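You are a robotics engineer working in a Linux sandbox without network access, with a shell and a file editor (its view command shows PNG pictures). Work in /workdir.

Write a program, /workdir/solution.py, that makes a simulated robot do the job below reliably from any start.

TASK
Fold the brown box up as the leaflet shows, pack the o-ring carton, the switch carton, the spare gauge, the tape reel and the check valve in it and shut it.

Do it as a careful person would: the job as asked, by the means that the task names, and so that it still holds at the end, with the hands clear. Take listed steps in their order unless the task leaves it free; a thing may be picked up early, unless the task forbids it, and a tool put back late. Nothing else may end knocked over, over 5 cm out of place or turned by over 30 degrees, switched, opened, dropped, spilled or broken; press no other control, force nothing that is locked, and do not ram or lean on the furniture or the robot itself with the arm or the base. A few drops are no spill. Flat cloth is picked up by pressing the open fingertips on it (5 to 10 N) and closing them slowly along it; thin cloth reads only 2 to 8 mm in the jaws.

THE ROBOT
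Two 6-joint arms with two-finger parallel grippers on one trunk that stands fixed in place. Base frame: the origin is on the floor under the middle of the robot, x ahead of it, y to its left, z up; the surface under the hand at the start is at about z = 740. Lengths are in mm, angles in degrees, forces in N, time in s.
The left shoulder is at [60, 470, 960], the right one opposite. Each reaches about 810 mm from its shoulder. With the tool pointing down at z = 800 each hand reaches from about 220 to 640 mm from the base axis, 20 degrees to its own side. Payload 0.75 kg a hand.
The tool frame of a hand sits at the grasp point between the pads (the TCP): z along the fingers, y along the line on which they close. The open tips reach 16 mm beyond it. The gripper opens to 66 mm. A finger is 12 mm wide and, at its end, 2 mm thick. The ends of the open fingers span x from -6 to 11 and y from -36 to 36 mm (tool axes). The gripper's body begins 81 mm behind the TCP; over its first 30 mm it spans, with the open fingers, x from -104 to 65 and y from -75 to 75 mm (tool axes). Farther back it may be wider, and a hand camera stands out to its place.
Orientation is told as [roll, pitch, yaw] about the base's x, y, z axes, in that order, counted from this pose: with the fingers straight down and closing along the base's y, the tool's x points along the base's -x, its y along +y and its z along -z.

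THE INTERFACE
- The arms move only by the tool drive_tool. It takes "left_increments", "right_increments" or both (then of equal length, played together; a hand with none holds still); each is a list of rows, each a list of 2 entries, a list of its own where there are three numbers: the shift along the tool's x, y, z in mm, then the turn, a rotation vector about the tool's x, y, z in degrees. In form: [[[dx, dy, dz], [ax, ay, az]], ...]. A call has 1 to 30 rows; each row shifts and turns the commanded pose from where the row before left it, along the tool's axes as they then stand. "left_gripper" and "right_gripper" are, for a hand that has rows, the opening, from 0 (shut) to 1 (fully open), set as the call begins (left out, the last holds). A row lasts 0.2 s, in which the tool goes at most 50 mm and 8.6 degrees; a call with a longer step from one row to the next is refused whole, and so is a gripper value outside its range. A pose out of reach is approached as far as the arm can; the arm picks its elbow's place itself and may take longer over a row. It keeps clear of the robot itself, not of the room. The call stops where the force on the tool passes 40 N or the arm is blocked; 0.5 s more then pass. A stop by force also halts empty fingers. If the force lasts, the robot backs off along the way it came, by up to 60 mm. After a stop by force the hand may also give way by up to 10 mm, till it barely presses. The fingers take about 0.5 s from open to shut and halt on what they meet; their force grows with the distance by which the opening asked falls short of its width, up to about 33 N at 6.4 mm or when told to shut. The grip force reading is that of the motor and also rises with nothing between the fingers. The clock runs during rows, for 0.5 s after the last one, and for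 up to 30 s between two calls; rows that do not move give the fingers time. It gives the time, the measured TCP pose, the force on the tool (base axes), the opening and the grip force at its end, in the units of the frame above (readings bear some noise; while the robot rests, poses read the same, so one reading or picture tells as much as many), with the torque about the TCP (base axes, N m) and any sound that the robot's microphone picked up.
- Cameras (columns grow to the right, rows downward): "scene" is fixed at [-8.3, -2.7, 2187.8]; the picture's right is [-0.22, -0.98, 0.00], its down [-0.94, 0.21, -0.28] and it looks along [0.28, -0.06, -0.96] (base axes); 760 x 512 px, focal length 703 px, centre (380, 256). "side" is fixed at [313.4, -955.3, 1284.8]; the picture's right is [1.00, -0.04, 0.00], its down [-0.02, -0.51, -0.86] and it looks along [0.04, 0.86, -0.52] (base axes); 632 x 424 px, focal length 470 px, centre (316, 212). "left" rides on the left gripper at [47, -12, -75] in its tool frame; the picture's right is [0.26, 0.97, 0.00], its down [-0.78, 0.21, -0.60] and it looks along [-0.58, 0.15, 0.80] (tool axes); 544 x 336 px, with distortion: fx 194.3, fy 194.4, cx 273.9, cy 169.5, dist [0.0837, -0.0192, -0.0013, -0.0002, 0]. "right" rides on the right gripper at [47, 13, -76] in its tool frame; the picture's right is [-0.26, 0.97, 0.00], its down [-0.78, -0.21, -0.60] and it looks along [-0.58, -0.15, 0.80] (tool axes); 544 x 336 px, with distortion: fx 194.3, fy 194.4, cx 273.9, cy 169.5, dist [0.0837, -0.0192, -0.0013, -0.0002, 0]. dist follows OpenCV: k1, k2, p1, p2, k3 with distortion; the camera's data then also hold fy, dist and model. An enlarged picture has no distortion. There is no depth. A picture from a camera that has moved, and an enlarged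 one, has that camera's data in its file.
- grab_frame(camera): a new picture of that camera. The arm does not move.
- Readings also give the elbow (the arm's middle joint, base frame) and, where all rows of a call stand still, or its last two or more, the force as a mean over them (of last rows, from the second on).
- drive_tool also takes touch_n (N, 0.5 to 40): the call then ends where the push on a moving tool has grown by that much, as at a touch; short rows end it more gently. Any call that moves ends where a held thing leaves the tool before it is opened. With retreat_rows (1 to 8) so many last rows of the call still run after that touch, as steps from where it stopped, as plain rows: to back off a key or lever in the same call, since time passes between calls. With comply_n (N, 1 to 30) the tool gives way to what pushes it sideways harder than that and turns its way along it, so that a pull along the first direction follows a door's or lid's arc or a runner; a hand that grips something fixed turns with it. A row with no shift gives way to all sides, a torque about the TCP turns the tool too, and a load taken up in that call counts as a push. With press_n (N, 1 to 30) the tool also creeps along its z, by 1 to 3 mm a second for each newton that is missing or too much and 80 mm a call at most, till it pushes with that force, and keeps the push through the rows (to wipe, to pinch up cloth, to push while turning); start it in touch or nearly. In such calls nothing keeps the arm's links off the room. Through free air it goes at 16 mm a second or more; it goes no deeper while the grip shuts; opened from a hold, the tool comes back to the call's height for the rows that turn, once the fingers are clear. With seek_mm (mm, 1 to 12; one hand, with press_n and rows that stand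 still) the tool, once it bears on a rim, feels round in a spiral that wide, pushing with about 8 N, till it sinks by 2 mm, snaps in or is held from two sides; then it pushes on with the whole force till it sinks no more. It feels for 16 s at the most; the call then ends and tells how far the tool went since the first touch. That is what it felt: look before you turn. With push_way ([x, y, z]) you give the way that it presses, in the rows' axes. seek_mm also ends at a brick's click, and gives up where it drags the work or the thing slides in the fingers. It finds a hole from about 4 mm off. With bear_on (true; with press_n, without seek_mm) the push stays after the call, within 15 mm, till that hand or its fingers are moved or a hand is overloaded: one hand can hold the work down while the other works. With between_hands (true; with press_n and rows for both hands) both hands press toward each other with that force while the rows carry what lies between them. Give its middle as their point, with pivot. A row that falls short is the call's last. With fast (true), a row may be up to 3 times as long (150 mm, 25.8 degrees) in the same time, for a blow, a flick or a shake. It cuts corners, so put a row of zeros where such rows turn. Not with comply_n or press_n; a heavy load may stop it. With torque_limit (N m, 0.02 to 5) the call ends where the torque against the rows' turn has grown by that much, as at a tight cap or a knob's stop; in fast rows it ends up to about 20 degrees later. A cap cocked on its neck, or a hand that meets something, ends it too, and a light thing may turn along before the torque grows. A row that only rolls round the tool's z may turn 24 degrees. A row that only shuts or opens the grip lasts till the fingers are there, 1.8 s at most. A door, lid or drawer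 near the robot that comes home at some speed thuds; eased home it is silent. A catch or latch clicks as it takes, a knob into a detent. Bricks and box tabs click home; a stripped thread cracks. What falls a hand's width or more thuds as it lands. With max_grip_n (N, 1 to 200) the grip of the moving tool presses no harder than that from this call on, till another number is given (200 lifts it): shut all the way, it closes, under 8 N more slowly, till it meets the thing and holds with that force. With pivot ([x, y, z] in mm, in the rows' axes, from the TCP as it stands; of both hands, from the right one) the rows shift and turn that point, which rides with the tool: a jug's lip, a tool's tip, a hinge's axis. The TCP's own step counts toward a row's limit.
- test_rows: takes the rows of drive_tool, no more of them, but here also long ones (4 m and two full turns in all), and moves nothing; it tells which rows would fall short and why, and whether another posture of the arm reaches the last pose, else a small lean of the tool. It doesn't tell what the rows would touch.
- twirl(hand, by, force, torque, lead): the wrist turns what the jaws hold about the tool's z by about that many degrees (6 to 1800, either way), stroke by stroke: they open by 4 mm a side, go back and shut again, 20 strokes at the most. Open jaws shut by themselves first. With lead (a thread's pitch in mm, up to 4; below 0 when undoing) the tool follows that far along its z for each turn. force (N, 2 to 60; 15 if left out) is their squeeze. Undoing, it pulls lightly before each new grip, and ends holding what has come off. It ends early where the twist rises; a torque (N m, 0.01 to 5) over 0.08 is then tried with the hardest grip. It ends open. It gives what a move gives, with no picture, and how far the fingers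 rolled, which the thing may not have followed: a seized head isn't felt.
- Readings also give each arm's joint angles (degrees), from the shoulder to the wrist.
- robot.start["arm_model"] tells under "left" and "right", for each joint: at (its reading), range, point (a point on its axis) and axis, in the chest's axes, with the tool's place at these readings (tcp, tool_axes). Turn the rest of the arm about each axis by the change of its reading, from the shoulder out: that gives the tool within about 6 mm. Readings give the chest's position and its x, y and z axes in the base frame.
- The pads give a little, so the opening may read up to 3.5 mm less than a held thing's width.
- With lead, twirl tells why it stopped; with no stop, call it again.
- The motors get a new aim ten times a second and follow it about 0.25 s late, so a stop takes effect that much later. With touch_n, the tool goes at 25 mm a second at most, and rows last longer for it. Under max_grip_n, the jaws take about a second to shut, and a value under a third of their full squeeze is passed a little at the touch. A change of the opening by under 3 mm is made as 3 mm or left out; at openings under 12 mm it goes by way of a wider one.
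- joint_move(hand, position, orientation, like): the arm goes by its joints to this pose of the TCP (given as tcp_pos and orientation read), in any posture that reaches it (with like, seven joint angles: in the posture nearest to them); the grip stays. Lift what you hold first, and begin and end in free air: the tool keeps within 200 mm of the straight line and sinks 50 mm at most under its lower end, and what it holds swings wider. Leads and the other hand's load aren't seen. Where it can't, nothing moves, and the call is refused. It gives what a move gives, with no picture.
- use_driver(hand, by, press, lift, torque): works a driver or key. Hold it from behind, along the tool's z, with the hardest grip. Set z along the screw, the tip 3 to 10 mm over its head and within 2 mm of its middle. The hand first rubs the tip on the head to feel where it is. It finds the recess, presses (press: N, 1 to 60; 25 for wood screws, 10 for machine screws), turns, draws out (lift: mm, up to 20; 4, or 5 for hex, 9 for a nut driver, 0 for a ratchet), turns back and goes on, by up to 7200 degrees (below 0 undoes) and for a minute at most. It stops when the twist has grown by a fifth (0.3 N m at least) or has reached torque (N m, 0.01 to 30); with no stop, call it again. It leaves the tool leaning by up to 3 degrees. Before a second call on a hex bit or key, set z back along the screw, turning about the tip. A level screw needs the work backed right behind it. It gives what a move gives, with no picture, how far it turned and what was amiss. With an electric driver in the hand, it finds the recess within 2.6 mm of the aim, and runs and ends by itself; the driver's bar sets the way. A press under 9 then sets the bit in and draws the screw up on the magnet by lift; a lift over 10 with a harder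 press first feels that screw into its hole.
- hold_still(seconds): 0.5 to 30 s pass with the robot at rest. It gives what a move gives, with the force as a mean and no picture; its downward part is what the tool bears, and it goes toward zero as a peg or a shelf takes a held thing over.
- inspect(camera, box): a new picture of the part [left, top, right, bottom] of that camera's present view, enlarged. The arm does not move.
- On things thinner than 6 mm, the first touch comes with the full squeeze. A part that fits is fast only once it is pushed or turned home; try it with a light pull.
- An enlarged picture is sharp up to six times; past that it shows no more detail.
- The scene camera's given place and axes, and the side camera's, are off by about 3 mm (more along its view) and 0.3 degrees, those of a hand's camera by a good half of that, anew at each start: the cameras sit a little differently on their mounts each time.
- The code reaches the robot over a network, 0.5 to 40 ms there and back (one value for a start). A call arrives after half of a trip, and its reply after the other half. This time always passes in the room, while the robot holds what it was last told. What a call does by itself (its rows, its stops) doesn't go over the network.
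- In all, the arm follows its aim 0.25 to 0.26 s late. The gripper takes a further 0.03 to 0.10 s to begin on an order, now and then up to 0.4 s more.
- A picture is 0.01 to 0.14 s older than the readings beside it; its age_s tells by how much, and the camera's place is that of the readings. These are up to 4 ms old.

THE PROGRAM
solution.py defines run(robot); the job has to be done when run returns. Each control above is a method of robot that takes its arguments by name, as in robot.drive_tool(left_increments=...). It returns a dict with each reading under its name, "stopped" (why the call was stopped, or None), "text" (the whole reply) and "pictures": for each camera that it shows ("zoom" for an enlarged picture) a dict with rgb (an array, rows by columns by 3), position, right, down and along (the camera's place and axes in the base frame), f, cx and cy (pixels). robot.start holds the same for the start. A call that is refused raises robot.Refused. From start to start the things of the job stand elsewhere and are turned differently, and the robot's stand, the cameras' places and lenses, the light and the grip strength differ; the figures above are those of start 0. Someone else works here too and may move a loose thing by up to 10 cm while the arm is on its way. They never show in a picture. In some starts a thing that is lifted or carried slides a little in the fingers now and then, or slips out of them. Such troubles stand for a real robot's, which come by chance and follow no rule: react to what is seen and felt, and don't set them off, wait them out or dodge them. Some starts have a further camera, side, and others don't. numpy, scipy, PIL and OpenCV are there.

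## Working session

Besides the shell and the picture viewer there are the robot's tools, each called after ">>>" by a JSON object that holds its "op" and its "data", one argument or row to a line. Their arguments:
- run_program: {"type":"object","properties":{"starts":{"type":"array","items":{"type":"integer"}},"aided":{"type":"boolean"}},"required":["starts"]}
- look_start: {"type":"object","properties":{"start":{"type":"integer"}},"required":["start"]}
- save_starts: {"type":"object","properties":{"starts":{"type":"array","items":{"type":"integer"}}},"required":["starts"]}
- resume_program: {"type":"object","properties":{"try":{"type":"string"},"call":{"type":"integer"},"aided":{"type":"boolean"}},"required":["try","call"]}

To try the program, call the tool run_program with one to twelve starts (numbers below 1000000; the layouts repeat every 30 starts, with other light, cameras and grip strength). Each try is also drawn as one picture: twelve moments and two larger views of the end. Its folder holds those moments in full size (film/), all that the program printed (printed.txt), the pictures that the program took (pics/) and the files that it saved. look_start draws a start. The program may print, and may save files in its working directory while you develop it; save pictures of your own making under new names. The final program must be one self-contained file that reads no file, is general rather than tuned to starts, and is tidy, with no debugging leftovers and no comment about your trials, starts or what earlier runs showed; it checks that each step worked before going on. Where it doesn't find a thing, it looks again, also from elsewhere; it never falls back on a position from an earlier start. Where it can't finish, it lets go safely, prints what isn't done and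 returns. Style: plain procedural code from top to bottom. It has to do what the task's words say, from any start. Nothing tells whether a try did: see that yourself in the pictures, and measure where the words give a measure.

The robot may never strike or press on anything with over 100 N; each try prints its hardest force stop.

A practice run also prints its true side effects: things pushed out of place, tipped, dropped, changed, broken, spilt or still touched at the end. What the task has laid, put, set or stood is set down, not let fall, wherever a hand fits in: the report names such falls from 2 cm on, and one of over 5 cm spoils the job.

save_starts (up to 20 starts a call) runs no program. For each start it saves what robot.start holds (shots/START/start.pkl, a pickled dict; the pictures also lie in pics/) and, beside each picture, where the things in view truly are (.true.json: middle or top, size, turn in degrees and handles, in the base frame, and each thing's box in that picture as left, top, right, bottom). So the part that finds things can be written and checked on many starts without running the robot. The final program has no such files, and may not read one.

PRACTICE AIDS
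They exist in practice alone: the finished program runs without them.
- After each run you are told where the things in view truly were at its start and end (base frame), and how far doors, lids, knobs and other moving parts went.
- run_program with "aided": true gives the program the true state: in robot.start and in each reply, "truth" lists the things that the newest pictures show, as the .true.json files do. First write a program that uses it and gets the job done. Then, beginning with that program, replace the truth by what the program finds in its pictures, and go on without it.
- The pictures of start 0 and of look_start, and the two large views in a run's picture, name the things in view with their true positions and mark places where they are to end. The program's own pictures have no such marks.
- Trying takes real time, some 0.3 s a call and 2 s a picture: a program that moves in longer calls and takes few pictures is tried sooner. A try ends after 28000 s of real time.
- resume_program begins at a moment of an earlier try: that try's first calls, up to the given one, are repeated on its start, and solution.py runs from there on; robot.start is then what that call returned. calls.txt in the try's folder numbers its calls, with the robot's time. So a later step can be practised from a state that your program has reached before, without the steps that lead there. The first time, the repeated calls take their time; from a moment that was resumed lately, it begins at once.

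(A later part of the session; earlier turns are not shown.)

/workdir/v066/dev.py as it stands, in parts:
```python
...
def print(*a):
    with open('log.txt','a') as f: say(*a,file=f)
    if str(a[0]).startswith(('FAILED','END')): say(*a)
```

```bash
cd /workdir; cat see.py; cat pack.py
```

```text
def opening(hand):
    return S.reply[hand + "_gripper_width"]


def note_mounts(start):
    """Each hand camera's pose in its tool's axes."""
    S.mount, S.slip = {}, {hand: np.zeros(3) for hand in HANDS}
    for hand in HANDS:
        (p, R), (axes, eye) = forward(hand, read_joints(hand))[:2], camera_of(start["pictures"][hand])
        S.mount[hand] = (R.T @ axes, R.T @ (eye - p))


def hand_view(hand):
    """A view from a hand's camera, with the joint angles at which it was taken."""
    reply = S.robot.grab_frame(camera=hand)
    heard(reply)
    picture = reply["pictures"][hand]
    axes, eye = camera_of(picture)
    R = Rotation.from_matrix(axes @ S.mount[hand][0].T).as_matrix()
    p = eye - R @ S.mount[hand][1]
    q = inverse(hand, p, R)[0]
    hulls = hand_hulls(*true_pose(hand, q), opening(hand))[:2] + arm_hulls(other(hand))
    view = view_of(picture, hand_camera(hand, q + S.offset[hand]), hulls)
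    view.hand, view.q = hand, q
    return view


def hand_camera(hand, q):
    p, R = forward(hand, q)[:2]
    return R @ S.mount[hand][0], p + R @ (S.mount[hand][1] + S.slip[hand])


def scene_view(centre=None, half=0.0):
    """A view from the overhead camera: all of it, or enlarged about a place."""
    if centre is None:
        reply = S.robot.grab_frame(camera="scene")
        S.scene = picture = reply["pictures"]["scene"]
    else:
        corners = project(S.scene, shifted(camera_of(S.scene), S.scene_error),
                          centre + half * np.array([[1, 0, 0], [0, 1, 0], [-1, 0, 0], [0, -1, 0]]))
        middle, radius = corners.mean(0), np.linalg.norm(corners - corners.mean(0), axis=1).max()
        limit = np.array(S.scene["rgb"].shape[1::-1])
        box = np.concatenate([np.clip(middle - radius, 0, limit - 20), np.clip(middle + radius, 20, limit)])
        reply = S.robot.inspect(camera="scene", box=box.astype(int).tolist())
        picture = reply["pictures"]["zoom"]
    heard(reply)
    view = view_of(picture, shifted(camera_of(picture), S.scene_error), arm_hulls("left") + arm_hulls("right"))
    view.hand = None
    return view


def search_box(view):
    """Find the box, folded as it is known to be, anywhere on the table."""
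    score, xs, ys = from_above(view, view.brown, TABLE, 4.0)
    score, best = np.pad(score, 100), (-np.inf,)
    for yaw in range(0, 360, 3):
        shape = np.zeros((201, 201), np.uint8)
        for name, (R, t) in placed({**S.box, "x": 0, "y": 0, "yaw": yaw}).items():
            corners = np.array(PANELS[name][3]) @ R[:2, :2].T + t[:2]
            cv2.fillConvexPoly(shape, np.round(corners[:, ::-1] / 4 + 100).astype(np.int32), 1)
        pattern = 2.0 * shape - cv2.dilate(shape, np.ones((9, 9)))
        _, value, _, (column, row) = cv2.minMaxLoc(cv2.matchTemplate(score, pattern.astype(np.float32), cv2.TM_CCORR))
        best = max(best, (value / abs(pattern).sum(), xs[row], ys[column], yaw))
    S.box.update(x=best[1], y=best[2], yaw=best[3])
    return best[0] > 0.5


def correct(hand, change):
    """Take a hand's joints to be off by so much more."""
    arm = S.arm[hand]
    loaded = inverse(hand, *arm.goal[:2])[0] + change
    S.offset[hand] = S.offset[hand] + change
    arm.goal = (*forward(hand, loaded)[:2], arm.goal[2])


def fit_box(views, spreads, reaches):
    """Fit the named measures of the box to views, and with them the joints of the hands that took them."""
    names, before = list(spreads), dict(S.box)

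    def model(numbers):
        box = {**before, **{name: before[name] + change for name, change in zip(names, numbers)}}
        return box, [hand_camera(view.hand, view.q + S.offset[view.hand] + slack) if view.hand else shifted(view.camera, slack)
                     for view, slack in zip(views, numbers[len(names):].reshape(-1, 6))]
    slack = [[0.15, 0.3, 0.3, 0.6, 0.6, 0.6] if view.hand else [0.01, 0.01, 0.01, 0.2, 0.2, 0.2] for view in views]
    numbers, doubt, agree = fit(views, model, [*spreads.values(), *np.ravel(slack)], reaches)
    S.box, cameras = model(numbers)
    seen(views, cameras, numbers[len(names):], agree)
    for view, slack in zip(views, numbers[len(names):].reshape(-1, 6)):
        if view.hand:
            correct(view.hand, slack)
    return agree


def covered(view, poses):
    """The pixels of a view that the box's outline covers: 1 for each that is brown, -1 for bare table."""
    shape = np.zeros(view.brown.shape, np.uint8)
    for name, (R, t) in poses.items():
        corners = np.array(PANELS[name][3], float) @ R[:, :2].T + t
        if ((corners - view.camera[1]) @ view.camera[0][:, 2]).min() > 15:
            cv2.fillConvexPoly(shape, np.round(project(view.picture, view.camera, corners) * 8).astype(np.int32), 1, shift=3)
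    return view.brown[shape > 0]


def outlined(view, poses):
    """How much more card than table the box's outline covers, in squares of 4 mm."""
    pixel = np.linalg.norm(view.camera[1] - box_point(0, 0)) / view.picture["f"]
    return covered(view, poses).sum() * pixel**2 / 16


def in_place(view):
    """Whether a view shows card, not bare table, where the box should be."""
    inside = covered(view, placed(S.box))
    note("   close %.2f %.2f" % ((inside < 0).sum() / max(1, len(inside)), 1 - (inside > 0).sum() / max(1, (view.brown > 0).sum())))
    return (inside < 0).sum() < 0.12 * len(inside)


def flutes(view, poses, name):
    """How many mm of a panel's outer edge show the corrugation's light and dark pattern where they should."""
    if name[:-1] not in FLUTED:
        return 0.0
    (x, y0, y1), (R, t) = FLUTED[name[:-1]], poses[name]
    grid = np.stack(np.meshgrid(x if name[-1] == "+" else -x, np.arange(y0, y1, 0.5), (-0.8, 0, 0.8)), -1)[:, 0]
    pixels = project(view.picture, view.camera, grid.reshape(-1, 3) @ R.T + t).reshape(-1, 3, 2).astype(np.float32)
    shade = np.log(cv2.remap(view.picture["rgb"][..., 0], pixels, None, cv2.INTER_LINEAR, borderMode=cv2.BORDER_REPLICATE) + 10.0)
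    ripple = np.median(abs(shade - cv2.blur(shade, (1, 15))), 0).mean()
    return (y1 - y0) * max(0.0, ripple - 0.03) / 0.1


FLUTED = {"side": (154.4, -80, 80), "front ear": (152.6, -122, -88), "back ear": (152.6, 88, 122), "wing": (141.5, 198, 276)}


def scan(views, name, low, high):
    """Set a fold to the angle at which its outline, edges and corrugation fit best."""
    def score(view, poses):
        edges = sum(len(found[1]) for found in find_edges(view, view.camera, poses, 2, family(name)))
        return edges + outlined(view, poses) + 3 * flutes(view, poses, name)
    angles = np.arange(low, high + 1, 2.0)
    scores = [sum(score(view, placed({**S.box, name: angle})) for view in views) - 0.1 * abs(angle - S.box[name]) for angle in angles]
    S.box[name] = angles[np.argmax(np.convolve(np.pad(scores, 1, "edge"), [1, 2, 1], "valid"))]


def overhead(names, least):
    """An enlarged view from above of these panels."""
    poses = placed(S.box)
    points = np.vstack([GRIDS[name] @ poses[name][0].T + poses[name][1] for name in names])
    middle = (points.min(0) + points.max(0)) / 2
    return scene_view(middle, max(least, np.linalg.norm(points - middle, axis=1).max() + 10))


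def locate():
    """Fit the box's place to a view from above: how well it fits, the box and the view."""
    view = overhead(PANELS, 200)
    agree = fit_box([view], {"x": 10, "y": 10, "yaw": 4}, (24, 16, 10, 6, 3))
    cover = covered(view, placed(S.box)).mean()
    note("   cover %.2f" % cover)
    return cover + min(sum(agree.values()), 150) / 500, dict(S.box), view


def look_over(*changed):
    """With the hands out of the way, see from above where the box lies and how these folds stand."""
    park()
    best = locate()
    if best[0] < 1.1:
        search_box(scene_view())
        best = max(best, locate(), key=lambda found: found[0])
    quality, S.box, view = best
    if quality < 0.6:
        raise Trouble("the box is not to be seen")
    if changed:
        views = [view, overhead(changed, 150)]
        for name in changed:
            scan(views, name, -70 if "ear" in name else 0.01, 126 if "ear" in name else 100)
        fit_box(views, {"x": 2, "y": 2, "yaw": 1, **dict.fromkeys(changed, 0.5)}, (4, 3, 2))


def look_close(hand, low=None):
    """Bring a hand and the box to agree, by the hand's own camera; a panel that lies low may be off."""
    view, folds = hand_view(hand), {name: S.box[name] for name in list(PANELS)[1:]}
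    if not in_place(view):
        raise Trouble("the box is not where it was seen")
    spreads = {name: 8 if name == low else 1 for name, angle in folds.items() if angle or name == low}
    fit_box([view], {"x": 1.5, "y": 1.5, "yaw": 0.4, **spreads}, (10, 6, 4, 3))
    S.box.update(folds)


def seen(views, cameras, slack=None, agree=None):
    pass


def finger_slip(hand, views):
    """How far a hand's camera sits off its stated place, from the outline of the open fingertips."""
    points, along = [], []
    for s in (1, -1):
        corners = np.array([(10.1, s * 45.2, -22), (6.5, s * 33, 0), (-4, s * 33, 0), (-11.8, s * 35.1, -22)])
        for a, b in zip(corners, corners[1:]):
            points += list(np.linspace(a, b, 12)[2:-2])
            along += [s * unit(a - b)] * 8
    points, picture, (axes, eye) = np.array(points), views[0].picture, S.mount[hand]
    bright = np.max([view.picture["rgb"].max(2) for view in views], 0).astype(np.float32)
    dark = np.clip(1.25 - 1.5 * bright / np.median(bright[:100]), 0, 1)
    slip = np.zeros(3)
    for reach in (14, 8, 4, 3):
        pixels, normal = normals(picture, (axes, eye + slip), points, np.array(along))
        pixels, good = edge_near(dark, pixels, normal, reach)
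        slip = least_squares(lambda d: np.r_[((project(picture, (axes, eye + d), points) - pixels) * normal).sum(1)[good], d / 8],
                             slip, loss="soft_l1", f_scale=0.5).x
    return slip


def park(hands=HANDS):
    """Take hands up and out to their own sides."""
    poses = {hand: (np.array([330.0, -SENSE[hand] * 560, 1020.0]), lean(SENSE[hand] * 10, 5)) for hand in hands}
    away = [hand for hand in hands if np.linalg.norm(S.arm[hand].goal[0] - poses[hand][0]) > 40]
    for hand in away:
        rise(hand)
    if away:
        drive({hand: swing(hand, poses[hand]) for hand in away})
    for hand in away:
        take_over(hand)


def rise(hand, height=830.0):
    p = S.arm[hand].goal[0]
    if p[2] < height - 1:
        move(hand, (p, None, np.zeros(3)), p + (height - p[2]) * UP, wait=0)


def calibrate():
    """Find the blank, and learn from it how far the joints and cameras are off."""
    S.scene_error, S.box = np.zeros(6), flat_box(0, 0, 0)
    park()
    if not any(search_box(scene_view()) for _ in range(3)):
        raise Trouble("the blank is not to be seen")
    fit_box([scene_view()], {"x": 10, "y": 10, "yaw": 4}, (10, 6, 3, 2))
    overhead, views = scene_view(box_point(0, 70), 330), []
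    for hand in HANDS:
        s = -SENSE[hand]
        for x, y, z, facing, azimuth, tilt in ((330, 280, 880, -50, 0, 0), (480, 210, 850, -115, -45, 15), (440, 60, 860, -90, -10, 25),
                                               (310, 70, 850, -15, -90, 20), (330, 150, 890, -45, 135, 15), (380, 200, 830, -75, -100, 25)):
            R = lean(s * azimuth, tilt, s * (azimuth - facing))
            drive({hand: swing(hand, (np.array([x, s * y + 0.5 * S.box["y"], z]), R))}, {hand: 66}, wait=4)
            views.append(hand_view(hand))
        S.slip[hand] = finger_slip(hand, views[-6:])
        park([hand])

    def model(numbers):
        offset = dict(zip(HANDS, (numbers[3:9], numbers[9:15])))
        box = flat_box(*(numbers[:3] + [S.box[name] for name in POSE]))
        return box, [hand_camera(view.hand, view.q + offset[view.hand]) for view in views]
    numbers, _, agree = fit(views, model, [8, 8, 0.6] + [1, 1.5, 1.5, 3, 3, 3] * 2, (36, 30, 22, 14, 8, 5, 3, 3))
    S.box, cameras = model(numbers)
    seen(views, cameras)
    if sum(agree.values()) < 600:
        raise Trouble("the hand cameras do not show the blank")
    correct("left", numbers[3:9])
    correct("right", numbers[9:15])
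    S.scene_error = fit([overhead], lambda numbers: (S.box, [shifted(overhead.camera, numbers)]),
                        [0.3, 0.3, 0.3, 3, 3, 6], (30, 20, 10, 5, 3))[0]
    survey(scene_view())
    S.things = {}


def grip_pose(name, place, floor, flip, tilt, side, twist, gap):
    """Fingers astride a thing, so far apart from it; leaning along it by tilt and across it by side."""
    _, width, height = THINGS[name][0]
    across = rot_z(np.radians(place[2] + twist + flip))[:, 1]
    R = turn(np.cross(across, UP), side) @ turn(across, tilt) @ frame(-UP, across)
    width = min(66, width + gap + (0 if name in ("tape reel", "spare gauge") else 0.4 * abs(twist)))
    low = 4 + abs(R[2]) @ [5.5, width / 2, 0]
    return np.array([*place[:2], TABLE + floor + height / 2]) + R[:, 2] * (height / 2 - low) / -R[2, 2], R, width


def grips(name, exact):
    """Ways to grip a thing, each with how much it is disliked; exact ones tell how it lies in the fingers."""
    x, y, yaw = S.things[name]
    twists = {"tape reel": range(0, 180, 15), "spare gauge": (-30, -15, 0, 15, 30)}.get(name, (0,) if exact else (-25, 0, 25))
    price = {"tape reel": 0, "spare gauge": 1 / 60}.get(name, 1 / 18)
    return [((tilt / 35) ** 2 + (side / 9) ** 2 + (price * twist) ** 2, hand, flip, tilt, side, twist)
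            for hand in HANDS if np.linalg.norm(SHOULDER[hand][:2] - (x, y)) < 760
            for flip in (0, 180) for tilt in (-40, -30, -20, -10, 0, 10, 20, 30, 40) for side in (-8, 0, 8) for twist in twists]


def plan_carry(name, targets, exact):
    """The best way to take a thing to one of some places (dislike, x, y, yaw): cost, hand, grip, place."""
    obstacles, start = [around(name), (card_points(S.box), 1, 8)], S.things[name]

    def taking(hand, *way):
        pose = grip_pose(name, start, floor, *way, 26)
        return [raised(pose, 70), raised(pose, 35), pose]
    floor, best = floor_at(start), (np.inf, None, None, None)
    for cost, (hand, flip, tilt, side, twist) in ranked(grips(name, exact), taking, obstacles, 4)[:12]:
        def putting(hand, x, y, yaw):
            pose = grip_pose(name, (x, y, yaw - twist), 3, flip, tilt, 0, twist, 8)
            return [raised(pose, 70), raised(pose, 35), pose]
        more, (_, x, y, yaw) = ranked([(dislike, hand, *place) for dislike, *place in targets], putting, obstacles)[0]
        best = min(best, (cost + more, hand, (flip, tilt, side, twist), (x, y, yaw - twist)), key=lambda b: b[0])
    return best


def carry(name, plan, height):
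    """Take a thing up and set it down elsewhere; False if it was not where it had been seen, or got away."""
    cost, hand, (flip, tilt, side, twist), target = plan
    width, floor = THINGS[name][0][1], floor_at(S.things[name])
    note("carry", name, round(plan[0], 2), hand, plan[2], np.array(target))
    afford(cost)
    p, R, gap = grip_pose(name, S.things[name], floor, flip, tilt, side, twist, 26)
    park([other(hand)])
    go({hand: (p - 30 * R[:, 2] + 40 * UP, R, 66)})
    found = refine(hand_view(hand), name, (0, *S.things[name]), 25)
    shift, spin = np.subtract(found[1:3], S.things[name][:2]), (found[3] - S.things[name][2] + 90) % 180 - 90
    note("  seen", round(found[0], 2), shift, spin)
    if found[0] < 0.6 or np.linalg.norm(shift) > 15 or abs(spin) > 20:
        del S.things[name]
        return False
    place = (*found[1:3], S.things.pop(name)[2] + spin)
    p, R, gap = grip_pose(name, place, floor, flip, tilt, side, twist, 26)
    move(hand, (p + 30 * UP, R), pace=12, grip=gap)
    settle(hand)
    move(hand, p, pace=6)
    settle(hand, 1.5, 1)
    move(hand, grip=0, wait=7, max_grip_n=16)
    show(hand, "gripped")

    def holding():
        return width - 6 < opening(hand) < gap - 3
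    if holding():
        q, Q, _ = grip_pose(name, target, floor_at(target), flip, tilt, 0, twist, 0)
        move(hand, p + 10 * UP, p + height * UP, pace=10, wait=0)
        way = swing(hand, (q + height * UP, Q), 3)
        drive({hand: [(np.array([*point[:2], p[2] + height]), axes, push) for point, axes, push in way]}, wait=3)
        show(hand, "over")
    if not holding():
        move(hand, grip=gap, wait=3, max_grip_n=200)
        rise(hand)
        return False
    settle(hand)
    move(hand, q + 15 * UP, pace=10, wait=0)
    move(hand, q, (q, None, -2 * UP), pace=4)
    show(hand, "down")
    move(hand, (q, None, REST), grip=min(66, width + 8), wait=4)
    move(hand, q + 25 * UP, pace=8, wait=0)
    rise(hand)
    S.things[name] = target
    return True


def footprint(boxes):
    """The faces of the hull round the blank as it lies in these ways."""
    corners = [np.array(PANELS[name][3]) @ R[:2, :2].T + t[:2] for box in boxes for name, (R, t) in placed(box).items()]
    return ConvexHull(np.vstack(corners)).equations


def free_places(name, zone):
    """Places where a thing can wait outside a zone, lying along the line to the nearer shoulder."""
    grid = np.mgrid[280:641:30, -580:581:20].reshape(2, -1).T.astype(float)
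    apart = np.min([np.linalg.norm(grid - place[:2], axis=1) for n, place in S.things.items() if n != name] + [np.full(len(grid), 200.0)], 0)
    margins, places = np.column_stack([(grid @ zone[:, :2].T + zone[:, 2]).max(1), apart, inland(*grid.T)]), []
    for (x, y), (clear, apart, edge) in zip(grid, margins):
        away = [x, y] - SHOULDER[HANDS[int(y < 0)]][:2]
        dislike = (shortfall(clear, 70, 110) + shortfall(apart, 75, 110) + shortfall(edge, 35, 70)
                   + ((np.linalg.norm(away) - 400) / 200) ** 2 + np.hypot(*np.subtract((x, y), S.things[name][:2])) / 500)
        places += [(dislike, x, y, np.degrees(np.arctan2(away[1], away[0])) + flip) for flip in (0, 180)]
    return sorted(places)[:12]


def box_places(name):
    """Places in the box for a thing, in the row that is nearer to the hand on its side."""
    group, across = ROWS[name]
    length = 56 if name == "spare gauge" else THINGS[name][0][0]
    rows = (73 - length / 2, length / 2 - 62)
    row = rows[int((group == "left") != (np.cos(np.radians(S.box["yaw"])) > 0))]
    others, places = around(name)[0], []
    for x, y, flip in [(x, y, flip) for y in rows for x in across + np.arange(-96, 97, 6) for flip in (1, -1)]:
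        place = (*box_point(x, y - 7 * flip * (name == "spare gauge"))[:2], S.box["yaw"] + 90 * flip)
        if abs(x) + THINGS[name][0][1] / 2 < 76:
            gap = cKDTree(others).query(body(name, *place))[0].min()
            places.append((abs(x - across) / 12 + 3 * (y != row) + shortfall(gap, 4, 9), *place))
    return sorted(places)[:8]


ROWS = {"tape reel": ("left", -36), "o-ring carton": ("left", 38), "spare gauge": ("right", -46),
        "switch carton": ("right", 6), "check valve": ("right", 52)}
```

```bash
cd /workdir; cat box.py; cat t20.py t14.py tools.py; nproc
```

```text
# The blank in its own axes (y toward the lid): parent, a point on the crease, way outward, outline.
def mirrored(outline):
    return [(-x, y) for x, y in outline][::-1]


SIDE = [(101.5, -83.2), (154.4, -83.2), (154.4, 83.2), (101.5, 83.2)]
EAR = [(104.8, 83.3), (152.6, 83.3), (152.6, 122.6), (142.6, 143.1), (104.8, 143.1)]
FRONT_EAR = [(x, -y) for x, y in EAR][::-1]
WING = [(97, 146), (105, 147.4), (114.9, 153.7), (124, 164), (133, 178), (141.7, 195.4), (141.3, 278.5), (97, 295.8)]
PANELS = {
    "base": (None, (0, 0), (0, 1), [(-101.5, -86.5), (101.5, -86.5), (101.5, 86.5), (-101.5, 86.5)]),
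    "side+": ("base", (101.5, 0), (1, 0), SIDE),
    "side-": ("base", (-101.5, 0), (-1, 0), mirrored(SIDE)),
    "front ear+": ("side+", (0, -83.25), (0, -1), FRONT_EAR),
    "front ear-": ("side-", (0, -83.25), (0, -1), mirrored(FRONT_EAR)),
    "back ear+": ("side+", (0, 83.25), (0, 1), EAR),
    "back ear-": ("side-", (0, 83.25), (0, 1), mirrored(EAR)),
    "front": ("base", (0, -86.5), (0, -1), [(-103, -139.5), (103, -139.5), (103, -86.5), (-103, -86.5)]),
    "rim": ("front", (0, -139.5), (0, -1), [(-99, -146.3), (99, -146.3), (99, -139.5), (-99, -139.5)]),
    "inner": ("rim", (0, -146.3), (0, -1), [(-96, -197.5), (96, -197.5), (99, -146.3), (-99, -146.3)]),
    "back": ("base", (0, 86.5), (0, 1), [(-101.2, 86.5), (101.2, 86.5), (101.2, 139.6), (-101.2, 139.6)]),
    "lid": ("back", (0, 139.6), (0, 1), [(-97.3, 139.6), (97.3, 139.6), (97.3, 302.5), (-97.3, 302.5)]),
    "wing+": ("lid", (97, 0), (1, 0), WING),
    "wing-": ("lid", (-97, 0), (-1, 0), mirrored(WING)),
    "flap": ("lid", (0, 302.5), (0, 1), [(-92, 302.5), (92, 302.5), (80, 347), (-80, 347)]),
}
POSE = ["x", "y", "yaw"]


def within(name, points, margin=0.0):
    """Which of these points, in the blank's axes, lie on a panel."""
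    a = np.array(PANELS[name][3], float)
    along = np.roll(a, -1, 0) - a
    out = np.column_stack([along[:, 1], -along[:, 0]]) / np.linalg.norm(along, axis=1)[:, None]
    return (points[:, :2] @ out.T - (a * out).sum(1) <= margin).all(1)


def edges_of(name):
    """Points every few mm along a panel's cut edges, and along the creases of the tray's walls.

    Each row holds a point, the direction outward, and whether the edge is a cut one.
    """
    corners, rows = np.array(PANELS[name][3], float), []
    for a, b in zip(corners, np.roll(corners, -1, 0)):
        n, along = max(1, int(np.linalg.norm(b - a) / 4)), unit(b - a)
        rows += [[*(a + (b - a) * (k + 0.5) / n), 0, along[1], -along[0], 0, 0] for k in range(n)]
    rows = np.array(rows)
    cut = rows[:, 6] = ~np.any([within(other, rows[:, :3] + rows[:, 3:6]) for other in PANELS], 0)
    rows[~cut, :3] += CREASE_OUT * rows[~cut, 3:6]
    if name == "inner":
        rows[(rows[:, 1] < -197) & (abs(abs(rows[:, 0]) - 55.5) < 16), 1] -= 3.0
    return rows[cut | (name in TRAY)]


CREASE_OUT = 1.0
TRAY = ("side+", "side-", "front", "rim")
EDGES = {name: edges_of(name) for name in PANELS}


def flat_box(x, y, yaw):
    return {**dict.fromkeys(list(PANELS)[1:], 0.0), "x": x, "y": y, "yaw": yaw}


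def placed(box):
    """Rotation and shift that take each panel from the blank's axes to where it is."""
    poses = {"base": (rot_z(np.radians(box["yaw"])), np.array([box["x"], box["y"], TABLE + 1.5]))}
    for name, (parent, point, (dx, dy), _) in list(PANELS.items())[1:]:
        R, t = poses[parent]
        bent, point = R @ turn((dy, -dx, 0), box[name]), np.array([*point, 0.0])
        poses[name] = (bent, t + R @ point - bent @ point)
    return poses


def hand_hulls(p, R, opening):
    """Corner points of the convex parts of a hand."""
    def block(*rings):
        return p + np.array([(x, y, z) for xs, ys, z in rings for x in xs for y in ys], float) @ R.T
    w = opening / 2
    fingers = [block(((-6, 6), (s * w, s * (w + 2)), 0), ((-21, 25), (s * (w + 3), s * (w + 24)), -55),
                     ((-25, 30), (s * (w + 4), s * (w + 24)), -88)) for s in (1, -1)]
    return fingers + [block(((-15, 35), (-75, 75), -88), ((-15, 35), (-75, 75), -117)),
                      block(((-104, 40), (-27, 27), -117), ((-104, 40), (-27, 27), -160)),
                      block(((45, 65), (-25, 25), -83), ((20, 65), (-25, 25), -117)),
                      block(((-35, 35), (-35, 35), -117), ((-35, 35), (-35, 35), -216))]


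def other(hand):
    return HANDS[hand == "left"]


def arm_hulls(hand, pose=None, width=None):
    """Corner points of the convex parts of a hand and its arm, where they are or would be."""
    p, R = pose or where(hand)
    _, _, elbow, wrist = forward(hand, inverse(hand, p, R)[0])
    cube = 32 * np.array([(x, y, z) for x in (-1, 1) for y in (-1, 1) for z in (-1, 1)])
    links = [np.vstack([a + cube, b + cube]) for a, b in ((wrist, elbow), (elbow, SHOULDER[hand]))]
    return hand_hulls(p, R, opening(hand) if width is None else width) + links


def box_point(x, y, z=0.0):
    """A place given in the box's axes, z from the table."""
    return rot_z(np.radians(S.box["yaw"])) @ [x, y, z] + [S.box["x"], S.box["y"], TABLE]


def camera_of(picture):
    return np.column_stack([picture[k] for k in ("right", "down", "along")]), np.array(picture["position"], float)


def project(picture, camera, points):
    """Pixel places of points."""
    local = (points - camera[1]) @ camera[0]
    x, y = local[:, :2].T / np.maximum(local[:, 2], 1.0)
    k1, k2, p1, p2 = picture.get("dist", np.zeros(5))[:4]
    r2 = np.minimum(x * x + y * y, 3.2)
    radial = 1 + k1 * r2 + k2 * r2 * r2
    x, y = x * radial + 2 * p1 * x * y + p2 * (r2 + 2 * x * x), y * radial + p1 * (r2 + 2 * y * y) + 2 * p2 * x * y
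    return np.column_stack([picture["cx"] + picture["f"] * x, picture["cy"] + picture.get("fy", picture["f"]) * y])


def cardness(rgb):
    """High on the card's faces, near zero on the table and on cut edges."""
    red, green, blue = cv2.split(cv2.GaussianBlur(rgb.astype(np.float32), (0, 0), 0.6))
    table, card = (blue > 1.15 * red) & (blue > 40), (red > 1.35 * blue) & (red > 50) & (green > 0.65 * red)
    level = red - (np.median(red[table] / blue[table]) if table.sum() > 200 else 0.6) * blue
    return level / (np.median(level[card]) if card.sum() > 200 else 100.0)


def first_hit(poses, eye, points, skip=None):
    """At what fraction of the way from the eye to each point a panel is met (inf for none)."""
    best = np.full(len(points), np.inf)
    for name, (R, t) in poses.items():
        if name != skip:
            origin, rays = (eye - t) @ R, (points - eye) @ R
            for face in (1.5, -1.5):
                k = (face - origin[2]) / np.where(abs(rays[:, 2]) < 1e-6, 1e-6, rays[:, 2])
                best = np.where((k > 0) & within(name, origin + k[:, None] * rays), np.minimum(best, k), best)
    return best


def edge_near(image, pixels, normal, reach):
    """Where the image falls most steeply along each normal, and whether that is a clear edge."""
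    width = max(1.0, reach / 4)
    steps, n = np.arange(-reach - width, reach + width + 0.1, 0.5), int(2 * width)
    grid = (pixels[:, None] + steps[:, None] * normal[:, None]).astype(np.float32)
    total = cv2.remap(image, grid, None, cv2.INTER_LINEAR, borderValue=np.nan)
    blind = np.cumsum(np.isnan(total), 1)
    total = np.cumsum(np.clip(np.nan_to_num(total), -0.2, 1.3), 1)
    step = (2 * total[:, n:-n] - total[:, :-2 * n] - total[:, 2 * n:]) / n
    step[blind[:, 2 * n:] > blind[:, :-2 * n]] = 0
    offsets = steps[n:-n] + 0.25
    k = np.clip(np.argmax(step * (1 - 0.3 * (offsets / reach) ** 2), 1), 1, len(offsets) - 2)
    before, peak, after = (step[np.arange(len(k)), k + d] for d in (-1, 0, 1))
    shift = offsets[k] + 0.25 * (before - after) / np.minimum(before - 2 * peak + after, -1e-6)
    good = (peak > 0.2) & (peak >= np.maximum(before, after)) & (np.minimum(before, after) > 0)
    return pixels + shift[:, None] * normal, good


def normals(picture, camera, points, along):
    """Pixel places of points on edges, and the unit normals of the edges there."""
    pixels = project(picture, camera, points)
    tangent = project(picture, camera, points + along) - pixels
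    return pixels, tangent[:, ::-1] * [1, -1] / (np.linalg.norm(tangent, axis=1)[:, None] + 1e-9)


def find_edges(view, camera, poses, reach, names=tuple(PANELS)[1:]):
    """Look for the box's cut edges near where they should be: (panel, points, pixels, normals)."""
    found, eye, width = [], camera[1], max(1.0, reach / 4)
    for name in names:
        R, t = poses[name]
        facing = np.sign((eye - t) @ R[:, 2])
        local = EDGES[name][:, :3] + 1.5 * facing * UP
        points, out = local @ R.T + t, EDGES[name][:, 3:6] @ R.T
        pixels, normal = normals(view.picture, camera, points, np.cross(R[:, 2], out))
        scale = ((project(view.picture, camera, points + out) - pixels) * normal).sum(1)
        normal, scale = normal * np.sign(scale)[:, None], abs(scale) + 1e-6
        cut = ((project(view.picture, camera, points - 3 * facing * R[:, 2]) - pixels) * normal).sum(1)
        clear = np.isinf(first_hit(poses, eye, points + out * (2 * width / scale)[:, None], name))
        good = (clear | (cut * EDGES[name][:, 6] > 1.5 * width)) & (first_hit(poses, eye, points, name) > 0.99)
        good &= (25 * scale > 2 * width) & ((points - eye) @ camera[0][:, 2] > 20)
        if good.any():
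            pixels, seen = edge_near(view.card, pixels[good], normal[good], reach)
            found.append((name, local[good][seen], pixels[seen], normal[good][seen]))
    return found


def fit(views, model, spread, reaches):
    """Adjust numbers, each of a known spread about zero, till the box's edges lie on those in the views.

    The model gives, for these numbers, the box and each view's camera. Also returned: the numbers'
    remaining spread, and for each panel how many edge points agree.
    """
    def misses(numbers, edges):
        box, cameras = model(numbers)
        poses = placed(box)
        return np.concatenate([np.zeros(0)] + [
            ((project(view.picture, camera, local @ poses[name][0].T + poses[name][1]) - pixels) * normal).sum(1)
            for view, camera, found in zip(views, cameras, edges) for name, local, pixels, normal in found])
    numbers, spread = np.zeros(len(spread)), np.array(spread, float)
    for reach in reaches:
        box, cameras = model(numbers)
        edges = [find_edges(view, camera, placed(box), reach) for view, camera in zip(views, cameras)]
        miss = misses(numbers, edges)
        slopes = np.array([misses(numbers + 0.01 * e * spread, edges) - miss for e in np.eye(len(spread))]).T / 0.01
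        change, noise = np.zeros(len(spread)), max(0.6, reach / 6)
        for soft in (6, 4, 3, 2, 1.5, 1, 1):
            weight = 0.3 / noise**2 / (1 + ((miss + slopes @ change) / (soft * noise)) ** 2) ** 2
            normal = slopes.T @ (slopes * weight[:, None]) + np.eye(len(spread))
            change = np.linalg.solve(normal, -slopes.T @ (miss * weight) - numbers / spread)
        numbers += change * spread
    names = np.array([name for found in edges for name, local, _, _ in found for _ in local])
    agree = abs(miss + slopes @ change) < 1.0
    return numbers, spread * np.sqrt(np.diag(np.linalg.inv(normal))), {n: int(agree[names == n].sum()) for n in PANELS}


def view_of(picture, camera, hulls):
    """A picture made ready for fitting, blind where the robot's parts stand before the lens."""
    card = cardness(picture["rgb"])
    blind = np.zeros(card.shape, np.uint8)
    for corners in hulls:
        k = np.linspace(0, 1, 6)[:, None, None, None]
        points = (k * corners[:, None] + (1 - k) * corners[None]).reshape(-1, 3)
        points = points[(points - camera[1]) @ camera[0][:, 2] > 15]
        if len(points) > 2:
            pixels = np.clip(project(picture, camera, points), -3000, 4000)
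            cv2.fillConvexPoly(blind, cv2.convexHull(pixels.astype(np.int32)), 1)
    dark = picture["rgb"].max(2) < 0.55 * np.percentile(picture["rgb"].max(2), 75)
    card[cv2.dilate(cv2.dilate(blind, np.ones((11, 11))) & dark, np.ones((5, 5))) > 0] = np.nan
    red, green, blue = cv2.split(cv2.GaussianBlur(picture["rgb"].astype(np.float32), (0, 0), 1.0))
    brown = ((red > 1.4 * blue) & (green > 0.65 * red) & (red > 0.95 * green)).astype(np.float32) - (blue > 1.05 * red)
    return SimpleNamespace(picture=picture, camera=camera, card=card, brown=brown * ~np.isnan(card))


def shifted(camera, numbers):
    """A camera turned about its own place (degrees, base axes) and shifted."""
    return turn(numbers[:3], 1) @ camera[0], camera[1] + numbers[3:6]
exec(open('/workdir/tools.py').read())
import glob,re,sys,os
def pictures(run):
    calls=[int(l.split()[0]) for l in open(f'runs/{run}/calls.txt') if l.split()[-1] in('inspect','grab_frame')]
    pics=[p for p in sorted(glob.glob(f'runs/{run}/pics/*.png'),key=lambda p:int(os.path.basename(p).split('_')[0])) if not os.path.basename(p).startswith('000')]
    return calls,pics
def load_look(run,k):
    box,ta,cams,n=pickle.load(open(f'runs/{run}/look{k:02d}.pkl','rb')); calls,pics=pictures(run); assert len(calls)==len(pics),(len(calls),len(pics))
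    cand=[p for c,p in zip(calls,pics) if c<=n][-len(cams):]; views=[]
    for p,(h,c) in zip(cand,cams):
        pic={k:np.array(v) if isinstance(v,list) else v for k,v in json.load(open(p[:-3]+'json')).items()}; pic['rgb']=cv2.imread(p)[...,::-1].copy()
        hulls=[]
        if h:
            q,R=c[1]-0,None; U,_,V=np.linalg.svd(c[0]@MOUNT[h][0].T); R=U@V; hulls=hand_hulls(c[1]-R@MOUNT[h][1],R,0)[:2]+hand_hulls(c[1]-R@MOUNT[h][1],R,66)[:2]
        v=view_of(pic,c,hulls); v.hand=None; v.who=h; views.append(v)
    line=[l for l in open(f'runs/{run}/log.txt') if l.startswith('look%02d '%k)][0]
    err=np.array([float(x) for x in re.search(r'err \[(.*?)\]',line)[1].split()])
    true={**flat_box(*(np.array([box[n] for n in POSE])-err)),**ta}
    return box,true,views,err
def seen(*a): pass
if __name__=='__main__':
    run=sys.argv[1]; ks=[int(l[4:].split()[0]) for l in open(f'runs/{run}/log.txt') if re.match(r'look\d+ (s|l|r) ',l)]
    E0=dict(EDGES)
    for k in ks[8:-4:3]:
        box,true,views,err=load_look(run,k); out=[]
        for mode in (0,1):
            EDGES.update({n:e if mode else e[e[:,6]>0] for n,e in E0.items()})
            S.box=dict(box); ag=fit_box(views,{'x':10,'y':10,'yaw':4},(6,4,3)); out.append((np.array([S.box[n]-box[n] for n in POSE]),sum(ag.values())))
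        print(k,views[0].who,'err',err,out,'front %.0f'%box['front'])
exec(open('/workdir/t5.py').read().split("if __name__")[0])
import sys
class Fake:
    Refused=KeyError
    def __init__(s,start):
        s.start=start; s.r={k:v for k,v in start.items() if k not in('pictures','truth')}; s.r['text']=''; s.r['stopped']=None; s.cmd={}; s.t=0; s.minw=0
    def put(s,h,p,R):
        s.cmd[h]=(p,R); q=inverse(h,p+R@TIP,R)[0]; p,R=forward(h,q+sag_and_play(q)[0])[:2]
        s.r[h+'_tcp_pos']=p-R@TIP; s.r[h+'_orientation']=Rotation.from_matrix(R@DOWN).as_euler('xyz',degrees=True); s.r[h+'_contact_force']=[0,0,20]
    def joint_move(s,hand,position,orientation):
        s.put(hand,np.array(position),Rotation.from_euler('xyz',orientation,degrees=True).as_matrix()@DOWN); s.r['time_s']+=.8; return dict(s.r)
    def drive_tool(s,**a):
        for h in HANDS:
            if h+'_increments' in a:
                p,R=s.cmd[h]; rows=a[h+'_increments']; assert 0<len(rows)<=30
                for d,w in rows:
                    if np.linalg.norm(d)>50 or np.linalg.norm(w)>8.6: say('LONG ROW',h,np.linalg.norm(d),np.linalg.norm(w),sys._getframe(2).f_code.co_name,sys._getframe(3).f_code.co_name)
                    p=p+R@d; R=R@turn(w,1)
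                s.put(h,p,R); n=len(rows)
            if h+'_gripper' in a:
                assert h+'_increments' in a and 0<=a[h+'_gripper']<=1, a[h+'_gripper']
                fn=[sys._getframe(k).f_code.co_name for k in (1,2,3)]
                s.r[h+'_gripper_width']=max(66*a[h+'_gripper'],55 if 'pinch' in fn else 3 if 'lift_lid' in fn else THINGS[sys._getframe(3).f_locals['name']][0][1] if fn[2]=='carry' else 8 if 'seat_tabs' in fn else 0)
        s.r['time_s']+=.5+.2*n; return dict(s.r,text='heard: click, click' if 'seat_tabs' in [sys._getframe(k).f_code.co_name for k in (1,2,3)] else '')
def heard(r): pass
def show(*a): pass
def snap(*a,**k): pass
def angles(): return ''
def note(*a):
    if a[0].split()[0] not in ('lack','seen') and not a[0].startswith('    r'): say('   ',*[str(x).replace('np.float64','')[:60] for x in a[:5]])
def look_over(*c):
    park()
    for n in c:
        if 'side' in n and S.box[n]>80 and len(c)==3: S.box.update({k:-40 for k in c[1:]}); S.box[n]=91
def look_close(*a,**k): pass
def find_things(): park()
def hand_view(h): return None
def in_place(v): return True
def scene_view(*a): return None
def fit_lid(v): S.box.update(back=84.,lid=90.)
def refine(v,name,found,half): return (.9,*found[1:])
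for st in map(int,sys.argv[1:]):
    layout(st); start=pickle.load(open(f'shots/{st}/start.pkl','rb')); begin(Fake(start)); park(); say('=====',st)
    for what,step in STEPS[1:]:
        t0=time.time(); step(); say('##',what,round(S.reply['time_s']),'cpu',round(time.time()-t0))
for f in ('core','box','plan','see','find','ops','pack','lid','main','dev'): exec(open(f'/workdir/{f}.py').read())
import json,time
MOUNT={'left':(turn([-31.15,-23.97,72.4],1),np.array([44.8,-12.55,-91.6])),'right':(turn([-25.64,-33.35,100.78],1),np.array([44.6,12.25,-91.8]))}
def hand_from(h,pic):
    c=camera_of(pic); U,_,V=np.linalg.svd(c[0]@MOUNT[h][0].T); R=U@V; return c[1]-R@MOUNT[h][1],R
S.setbacks=0; S.chance=np.random.default_rng(1)
print=say
2
```

```bash
cd /workdir; cat solution.py; cp solution.py loader.py; cat > conc.py <<'E'
import time
def go_test(robot):
    print('begin', round(time.time()%10000))
    for i in range(40): robot.hold_still(seconds=0.5)
    print('end', round(time.time()%10000))
E
cat > solution.py <<'E'
exec(open('/workdir/conc.py').read())
def run(robot): go_test(robot)
E
ls runs | tail -15
```

```text
for f in ('core','box','plan','see','find','ops','pack','lid','main','dev'): exec(open(f'/workdir/{f}.py').read())
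def run(robot):
    play(robot)
065_start7
065_start8
065_start9
066_start0
066_start10
066_start12
066_start14
066_start15
066_start16
066_start17
066_start2
066_start5
066_start6
066_start7
066_start8
```

>>> {"op": "resume_program", "data": {
  "try": "066_start5",
  "call": 3,
  "aided": true
}}

```text
start 5: the program ran to its end; ended at 49 s after 40 calls; force stops 0; side effects: none; picture: runs/067_start5/film.png
truly, at the start (base frame, mm): brown box middle [423.0, -63.0, 741.0], turned -19.0 degrees; o-ring carton middle [353.0, 339.0, 750.0], turned 172.0 degrees; brown box inside top [424.0, -62.0, 743.0], turned -19.0 degrees; switch carton middle [357.0, -520.0, 750.0], turned 43.0 degrees; spare gauge middle [403.0, -343.0, 751.0], turned 48.0 degrees; tape reel middle [445.0, 494.0, 748.0], turned -100.0 degrees; check valve middle [541.0, -499.0, 750.0], turned 151.0 degrees; brown box left side middle [302.0, -21.0, 741.0], turned to 0.0 degrees (shut 90.0, open 0.0); brown box left back ear middle [339.0, 85.0, 741.0], turned to 0.0 degrees (shut 90.0, open 0.0); brown box wall top middle [376.0, -198.0, 741.0], turned to -0.0 degrees (shut 90.0, open 0.0); brown box inner wall middle [366.0, -226.0, 741.0], turned to -0.0 degrees (shut 90.0, open 0.0); brown box front wall middle [386.0, -170.0, 741.0], turned to -0.0 degrees (shut 90.0, open 0.0); brown box left front ear middle [265.0, -127.0, 741.0], turned to -0.0 degrees (shut 90.0, open 0.0); brown box back wall middle [460.0, 44.0, 741.0], turned to -0.0 degrees (shut 90.0, open 0.0); brown box right front ear middle [507.0, -211.0, 741.0], turned to -0.0 degrees (shut 90.0, open 0.0); brown box left lid wing middle [386.0, 188.0, 741.0], turned to 0.0 degrees (shut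 90.0, open 0.0)
truly, at the end (base frame, mm): brown box middle [423.0, -63.0, 741.0], turned -19.0 degrees; o-ring carton middle [353.0, 339.0, 750.0], turned 172.0 degrees; brown box inside top [424.0, -62.0, 743.0], turned -19.0 degrees; switch carton middle [357.0, -520.0, 750.0], turned 43.0 degrees; spare gauge middle [403.0, -343.0, 751.0], turned 48.0 degrees; tape reel middle [445.0, 494.0, 748.0], turned -100.0 degrees; check valve middle [541.0, -499.0, 750.0], turned 151.0 degrees
truly, parts that move: brown box left side turns from 90 (shut) to 0 (open) degrees: 0 at the start, 0 to 0 on the way, 0 at the end; brown box left back ear turns from 90 (shut) to 0 (open) degrees: 0 at the start, 0 to 0 on the way, 0 at the end; brown box wall top turns from 90 (shut) to 0 (open) degrees: -0 at the start, -0 to -0 on the way, -0 at the end; brown box inner wall turns from 90 (shut) to 0 (open) degrees: -0 at the start, -0 to -0 on the way, -0 at the end; brown box front wall turns from 90 (shut) to 0 (open) degrees: -0 at the start, -0 to -0 on the way, -0 at the end; brown box left front ear turns from 90 (shut) to 0 (open) degrees: -0 at the start, -0 to -0 on the way, -0 at the end; brown box back wall turns from 90 (shut) to 0 (open) degrees: -0 at the start, -0 to -0 on the way, -0 at the end; brown box right front ear turns from 90 (shut) to 0 (open) degrees: -0 at the start, -0 to -0 on the way, -0 at the end
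begin 8904
end 8949
```

>>> {"op": "resume_program", "data": {
  "try": "066_start15",
  "call": 3,
  "aided": true
}}

```text
start 15: the program ran to its end; ended at 49 s after 40 calls; force stops 0; side effects: none; picture: runs/068_start15/film.png
truly, at the start (base frame, mm): brown box middle [436.0, 50.0, 741.0], turned -164.0 degrees; o-ring carton middle [418.0, 339.0, 750.0], turned -26.0 degrees; brown box inside top [437.0, 48.0, 743.0], turned -164.0 degrees; switch carton middle [499.0, -368.0, 750.0], turned -102.0 degrees; spare gauge middle [678.0, -350.0, 751.0], turned 139.0 degrees; tape reel middle [594.0, 458.0, 748.0], turned 134.0 degrees; check valve middle [396.0, -369.0, 750.0], turned -95.0 degrees; brown box right front ear middle [282.0, 122.0, 741.0], turned to -0.0 degrees (shut 90.0, open 0.0); brown box front wall middle [405.0, 159.0, 741.0], turned to -0.0 degrees (shut 90.0, open 0.0); brown box right side middle [313.0, 14.0, 741.0], turned to 0.0 degrees (shut 90.0, open 0.0); brown box wall top middle [396.0, 187.0, 741.0], turned to -0.0 degrees (shut 90.0, open 0.0); brown box inner wall middle [388.0, 216.0, 741.0], turned to -0.0 degrees (shut 90.0, open 0.0); brown box right back ear middle [345.0, -94.0, 741.0], turned to 0.0 degrees (shut 90.0, open 0.0); brown box right lid wing middle [387.0, -199.0, 741.0], turned to 0.0 degrees (shut 90.0, open 0.0); brown box left front ear middle [528.0, 194.0, 741.0], turned to -0.0 degrees (shut 90.0, open 0.0); brown box back wall middle [468.0, -59.0, 741.0], turned to -0.0 degrees (shut 90.0, open 0.0)
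truly, at the end (base frame, mm): brown box middle [436.0, 50.0, 741.0], turned -164.0 degrees; o-ring carton middle [418.0, 339.0, 750.0], turned -26.0 degrees; brown box inside top [437.0, 48.0, 743.0], turned -164.0 degrees; switch carton middle [499.0, -368.0, 750.0], turned -102.0 degrees; spare gauge middle [678.0, -350.0, 751.0], turned 139.0 degrees; tape reel middle [594.0, 458.0, 748.0], turned 134.0 degrees; check valve middle [396.0, -369.0, 750.0], turned -95.0 degrees
truly, parts that move: brown box right front ear turns from 90 (shut) to 0 (open) degrees: -0 at the start, -0 to -0 on the way, -0 at the end; brown box front wall turns from 90 (shut) to 0 (open) degrees: -0 at the start, -0 to -0 on the way, -0 at the end; brown box right side turns from 90 (shut) to 0 (open) degrees: 0 at the start, 0 to 0 on the way, 0 at the end; brown box wall top turns from 90 (shut) to 0 (open) degrees: -0 at the start, -0 to -0 on the way, -0 at the end; brown box inner wall turns from 90 (shut) to 0 (open) degrees: -0 at the start, -0 to -0 on the way, -0 at the end; brown box right back ear turns from 90 (shut) to 0 (open) degrees: 0 at the start, 0 to 0 on the way, 0 at the end; brown box right lid wing turns from 90 (shut) to 0 (open) degrees: 0 at the start, 0 to 0 on the way, 0 at the end; brown box left front ear turns from 90 (shut) to 0 (open) degrees: -0 at the start, -0 to -0 on the way, -0 at the end
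begin 9001
end 9047
```

```bash
cd /workdir; cp loader.py solution.py; grep -n -A16 "^pinch wing" runs/066_start8/log.txt | cut -c1-190 | head -60; grep -h "^eased" runs/066_start*/log.txt | cut -c1-150 | head -30
```

```text
241:pinch wing+ 0.0 right [10, 0, 1]
242-   close 0.00 0.19
243-look49 r 51 [-0.  -0.  -0.1  0.3 -0.1  0. ] err [-6.6 -1.3 -0.1] rim=90(84) inner=90(95)
244-shut r d [-4.7 -1.4 -0.3] rot [-0.6  0.4  0.3] F [-0.5  0.1 20. ] w 45.0 9.7 |  box [417. 105. 742. 178.]
245-    r2 ph0.7 th4.4 w0.5 P22 [ 1.3  1.9 -3.2] [-12.  -4.  24.]
246-    r6 ph4.1 th7.6 w0.5 P22 [ 1.9  0.7 -2.6] [-11.  -2.  23.]
247-    r10 ph8.5 th12.0 w0.1 P22 [ 1.5  0.1 -1.5] [-12.  -0.  23.]
248-    r15 ph13.1 th16.7 w-0.2 P22 [ 1.9  0.3 -0.9] [-11.   1.  24.]
249-    r20 ph18.6 th22.4 w-0.2 P22 [ 1.4  0.8 -0.9] [-14.   1.  28.]
250-    r25 ph23.7 th27.4 w-0.5 P22 [ 1.3  0.5 -0.8] [-13.   1.  30.]
251-    r31 ph30.2 th33.8 w-1.1 P22 [ 0.8  0.2 -0.1] [-14.   3.  34.]
252-    r37 ph37.6 th40.7 w-2.0 P20 [-0.6 -0.8  0.7] [-13.   2.  33.]
253-    r44 ph44.6 th47.6 w-2.3 P19 [-0.6 -1.2  0.8] [-12.  -0.  31.]
254-eased r d [1.  3.7 5.6] rot [ 0.4 -1.1  0.8] F [ 0.3  1.1 -1.4] w 46.8 0.2 | W+=21 lid=-3 back=-1 box [450. 102. 746. 173.]
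255-PINCHED wing+ 18(21) r d [-2.  -0.3 -1. ] rot [-0.4  0.1  0.2] F [ 2.9  2.8 -2.4] w 65.7 0.1 | flap=1 box [ 395.  112.  840. -178.]
256-look50 s 0 [] err [-139.6  702.7   78.9] rim=90(84) inner=90(95)
257-   cover -1.00
eased l d [ 1.7 -0.7  0.6] rot [-0.  -0.3  0.3] F [ 1.  -1.7 -1.1] w 29.1 0.1 |  box [420.  76. 741. 176.]
eased l d [ 0.4  0.2 -0.7] rot [ 0.2 -0.3  0.1] F [ 3.1 -3.1 -3.6] w 28.5 0.1 | S+=15 box [435.  76. 742. 176.]
eased l d [-0.2  0.9  0.8] rot [-0.3 -0.   0.2] F [-0.4 -0.1 -1.1] w 29.1 0.1 |  box [398. 105. 741. 179.]
eased l d [-0.4 -1.2 -1.6] rot [-0.3  0.1  0.1] F [ 0.   0.5 -2.4] w 27.0 0.0 |  box [395. 100. 742. 180.]
eased l d [-1.1 -1.4 -1.7] rot [-0.1  0.2 -0. ] F [ 0.7 -0.7 -3.1] w 27.9 0.1 |  box [ 393.   94.  741. -180.]
eased l d [ 2.1  0.4 -0.3] rot [-0.  -0.  -0.1] F [ 0.7 -0.1 -1.5] w 28.8 0.0 |  box [ 388.   90.  741. -179.]
eased l d [-0.2  0.6 -2.1] rot [0.1 0.5 0.4] F [-0.2 -0.5 -1.7] w 27.6 0.0 |  box [ 383.   85.  742. -179.]
eased l d [ 1.1  1.8 -2. ] rot [0.4 0.1 0.4] F [ 0.4 -0.2 -2.2] w 28.5 0.1 | S-=4 box [ 372.   84.  741. -180.]
eased l d [-0.7 -0.3 -1.7] rot [ 0.2  0.1 -0.2] F [-0.3  1.1 -2.1] w 28.8 0.0 | S+=16 S-=17 box [353.  86. 742. 176.]
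eased l d [ 4.6 -3.9  5.3] rot [-1.7 -0.4 -0. ] F [ 1.4 -3.  -1.1] w 46.5 0.0 | inner=20 box [398. -11. 742. 179.]
eased l d [-0.7  1.5 -3.4] rot [0.2 0.3 0.1] F [ 1.8 -3.  -3.6] w 9.0 6.5 |  box [396.  -9. 743. 179.]
eased r d [ 2.5 -0.7 -0.6] rot [-0.2 -0.2 -0.3] F [ 3.9  3.3 -2.7] w 28.8 0.0 | W+=16 BE-=94 box [424.  76. 742. 178.]
eased r d [-2.5 -0.  -3.4] rot [0.  0.8 0.6] F [ 0.7  1.2 -1.7] w 28.5 0.0 | W-=16 box [418.  82. 742. 178.]
eased l d [ 2.2 -1.   1.9] rot [-0.3 -0.4 -0.3] F [ 1.7 -0.9 -1.5] w 28.1 0.0 |  box [431. 100. 741. 174.]
eased l d [ 3.9 -2.6  0.9] rot [-0.5 -0.9 -0.1] F [ 3.  -1.8 -2.3] w 28.7 0.0 | S+=4 box [443. 100. 741. 173.]
eased l d [ 3.8 -5.1  7.4] rot [-0.8 -1.5 -0.4] F [ 2.3 -1.1 -0.7] w 42.9 0.1 | S+=26 box [465.  84. 741. 177.]
eased l d [ 0.5 -0.9 -1. ] rot [ 0.2 -0.  -0.2] F [ 0.2  0.3 -1. ] w 29.0 0.1 | S-=5 box [ 401.  110.  742. -179.]
eased l d [ 2.3 -2.2  0.4] rot [-0.4 -0.1  0.4] F [-0.3  0.7 -1.5] w 47.2 0.1 | S+=25 S-=24 box [386. 109. 742. 177.]
eased l d [ 0.2 -3.7  4.3] rot [-0.8 -0.3  0.1] F [-2.4  3.1  0.4] w 27.1 0.1 | inner=14 box [398.   1. 742. 179.]
eased l d [-2.1  1.2 -0.4] rot [ 0.1  0.2 -0.1] F [ 0.9 -2.1 -2.8] w 8.9 5.9 | 
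eased r d [ 3.6 -2.5  0.6] rot [-0.2  0.  -0.3] F [ 2.2  1.4 -1.6] w 29.0 0.2 | W+=15 box [436. 102. 742. 178.]
eased r d [ 0.7 -1.3 -2.5] rot [-0.1  0.  -0.4] F [ 0.6  0.5 -2.7] w 29.4 0.1 | W-=11 box [427. 107. 742. 179.]
eased r d [-1.3 -0.9  2.7] rot [0.5 0.4 0.1] F [-0.3 -0.2 -1.5] w 32.0 0.1 | W-=33 box [408. 106. 742. 180.]
eased r d [ 3.4 -2.8  2.8] rot [ 0.5 -0.4 -0.8] F [-0.4 -1.  -0.8] w 40.6 0.0 | flap=21 box [ 373.   32.  741. -179.]
eased l d [ 2.1 -0.3 -0.7] rot [ 0.  -0.5  0.1] F [ 3.1 -3.2 -2.4] w 27.5 0.0 | S+=16 box [454.  86. 741. 175.]
eased l d [ 0.1  0.8 -0.9] rot [-0.1  0.1  0.1] F [-1.   0.  -1.4] w 27.6 0.0 | S-=5 box [400. 109. 742. 178.]
eased l d [ 5.8 -0.9  4.8] rot [-0.3 -1.1  0.8] F [-0.4 -0.6 -1.6] w 45.6 0.2 | S-=24 box [382. 105. 741. 174.]
eased l d [6.8 0.6 4.6] rot [-0.5 -1.   0.4] F [ 3.  -2.  -1.1] w 33.9 1.1 | S+=72 box [ 434.   95.  742. -178.]
eased l d [ 1.6 -4.6  6.3] rot [-1.6 -0.2  0.1] F [ 2.5 -3.4 -1.3] w 44.8 0.0 | inner=18 box [403. -14. 742. 178.]
eased l d [0.6 0.1 4. ] rot [-0.3 -0.1 -0.1] F [ 1.8 -3.5 -1.5] w 8.9 7.8 | 
```

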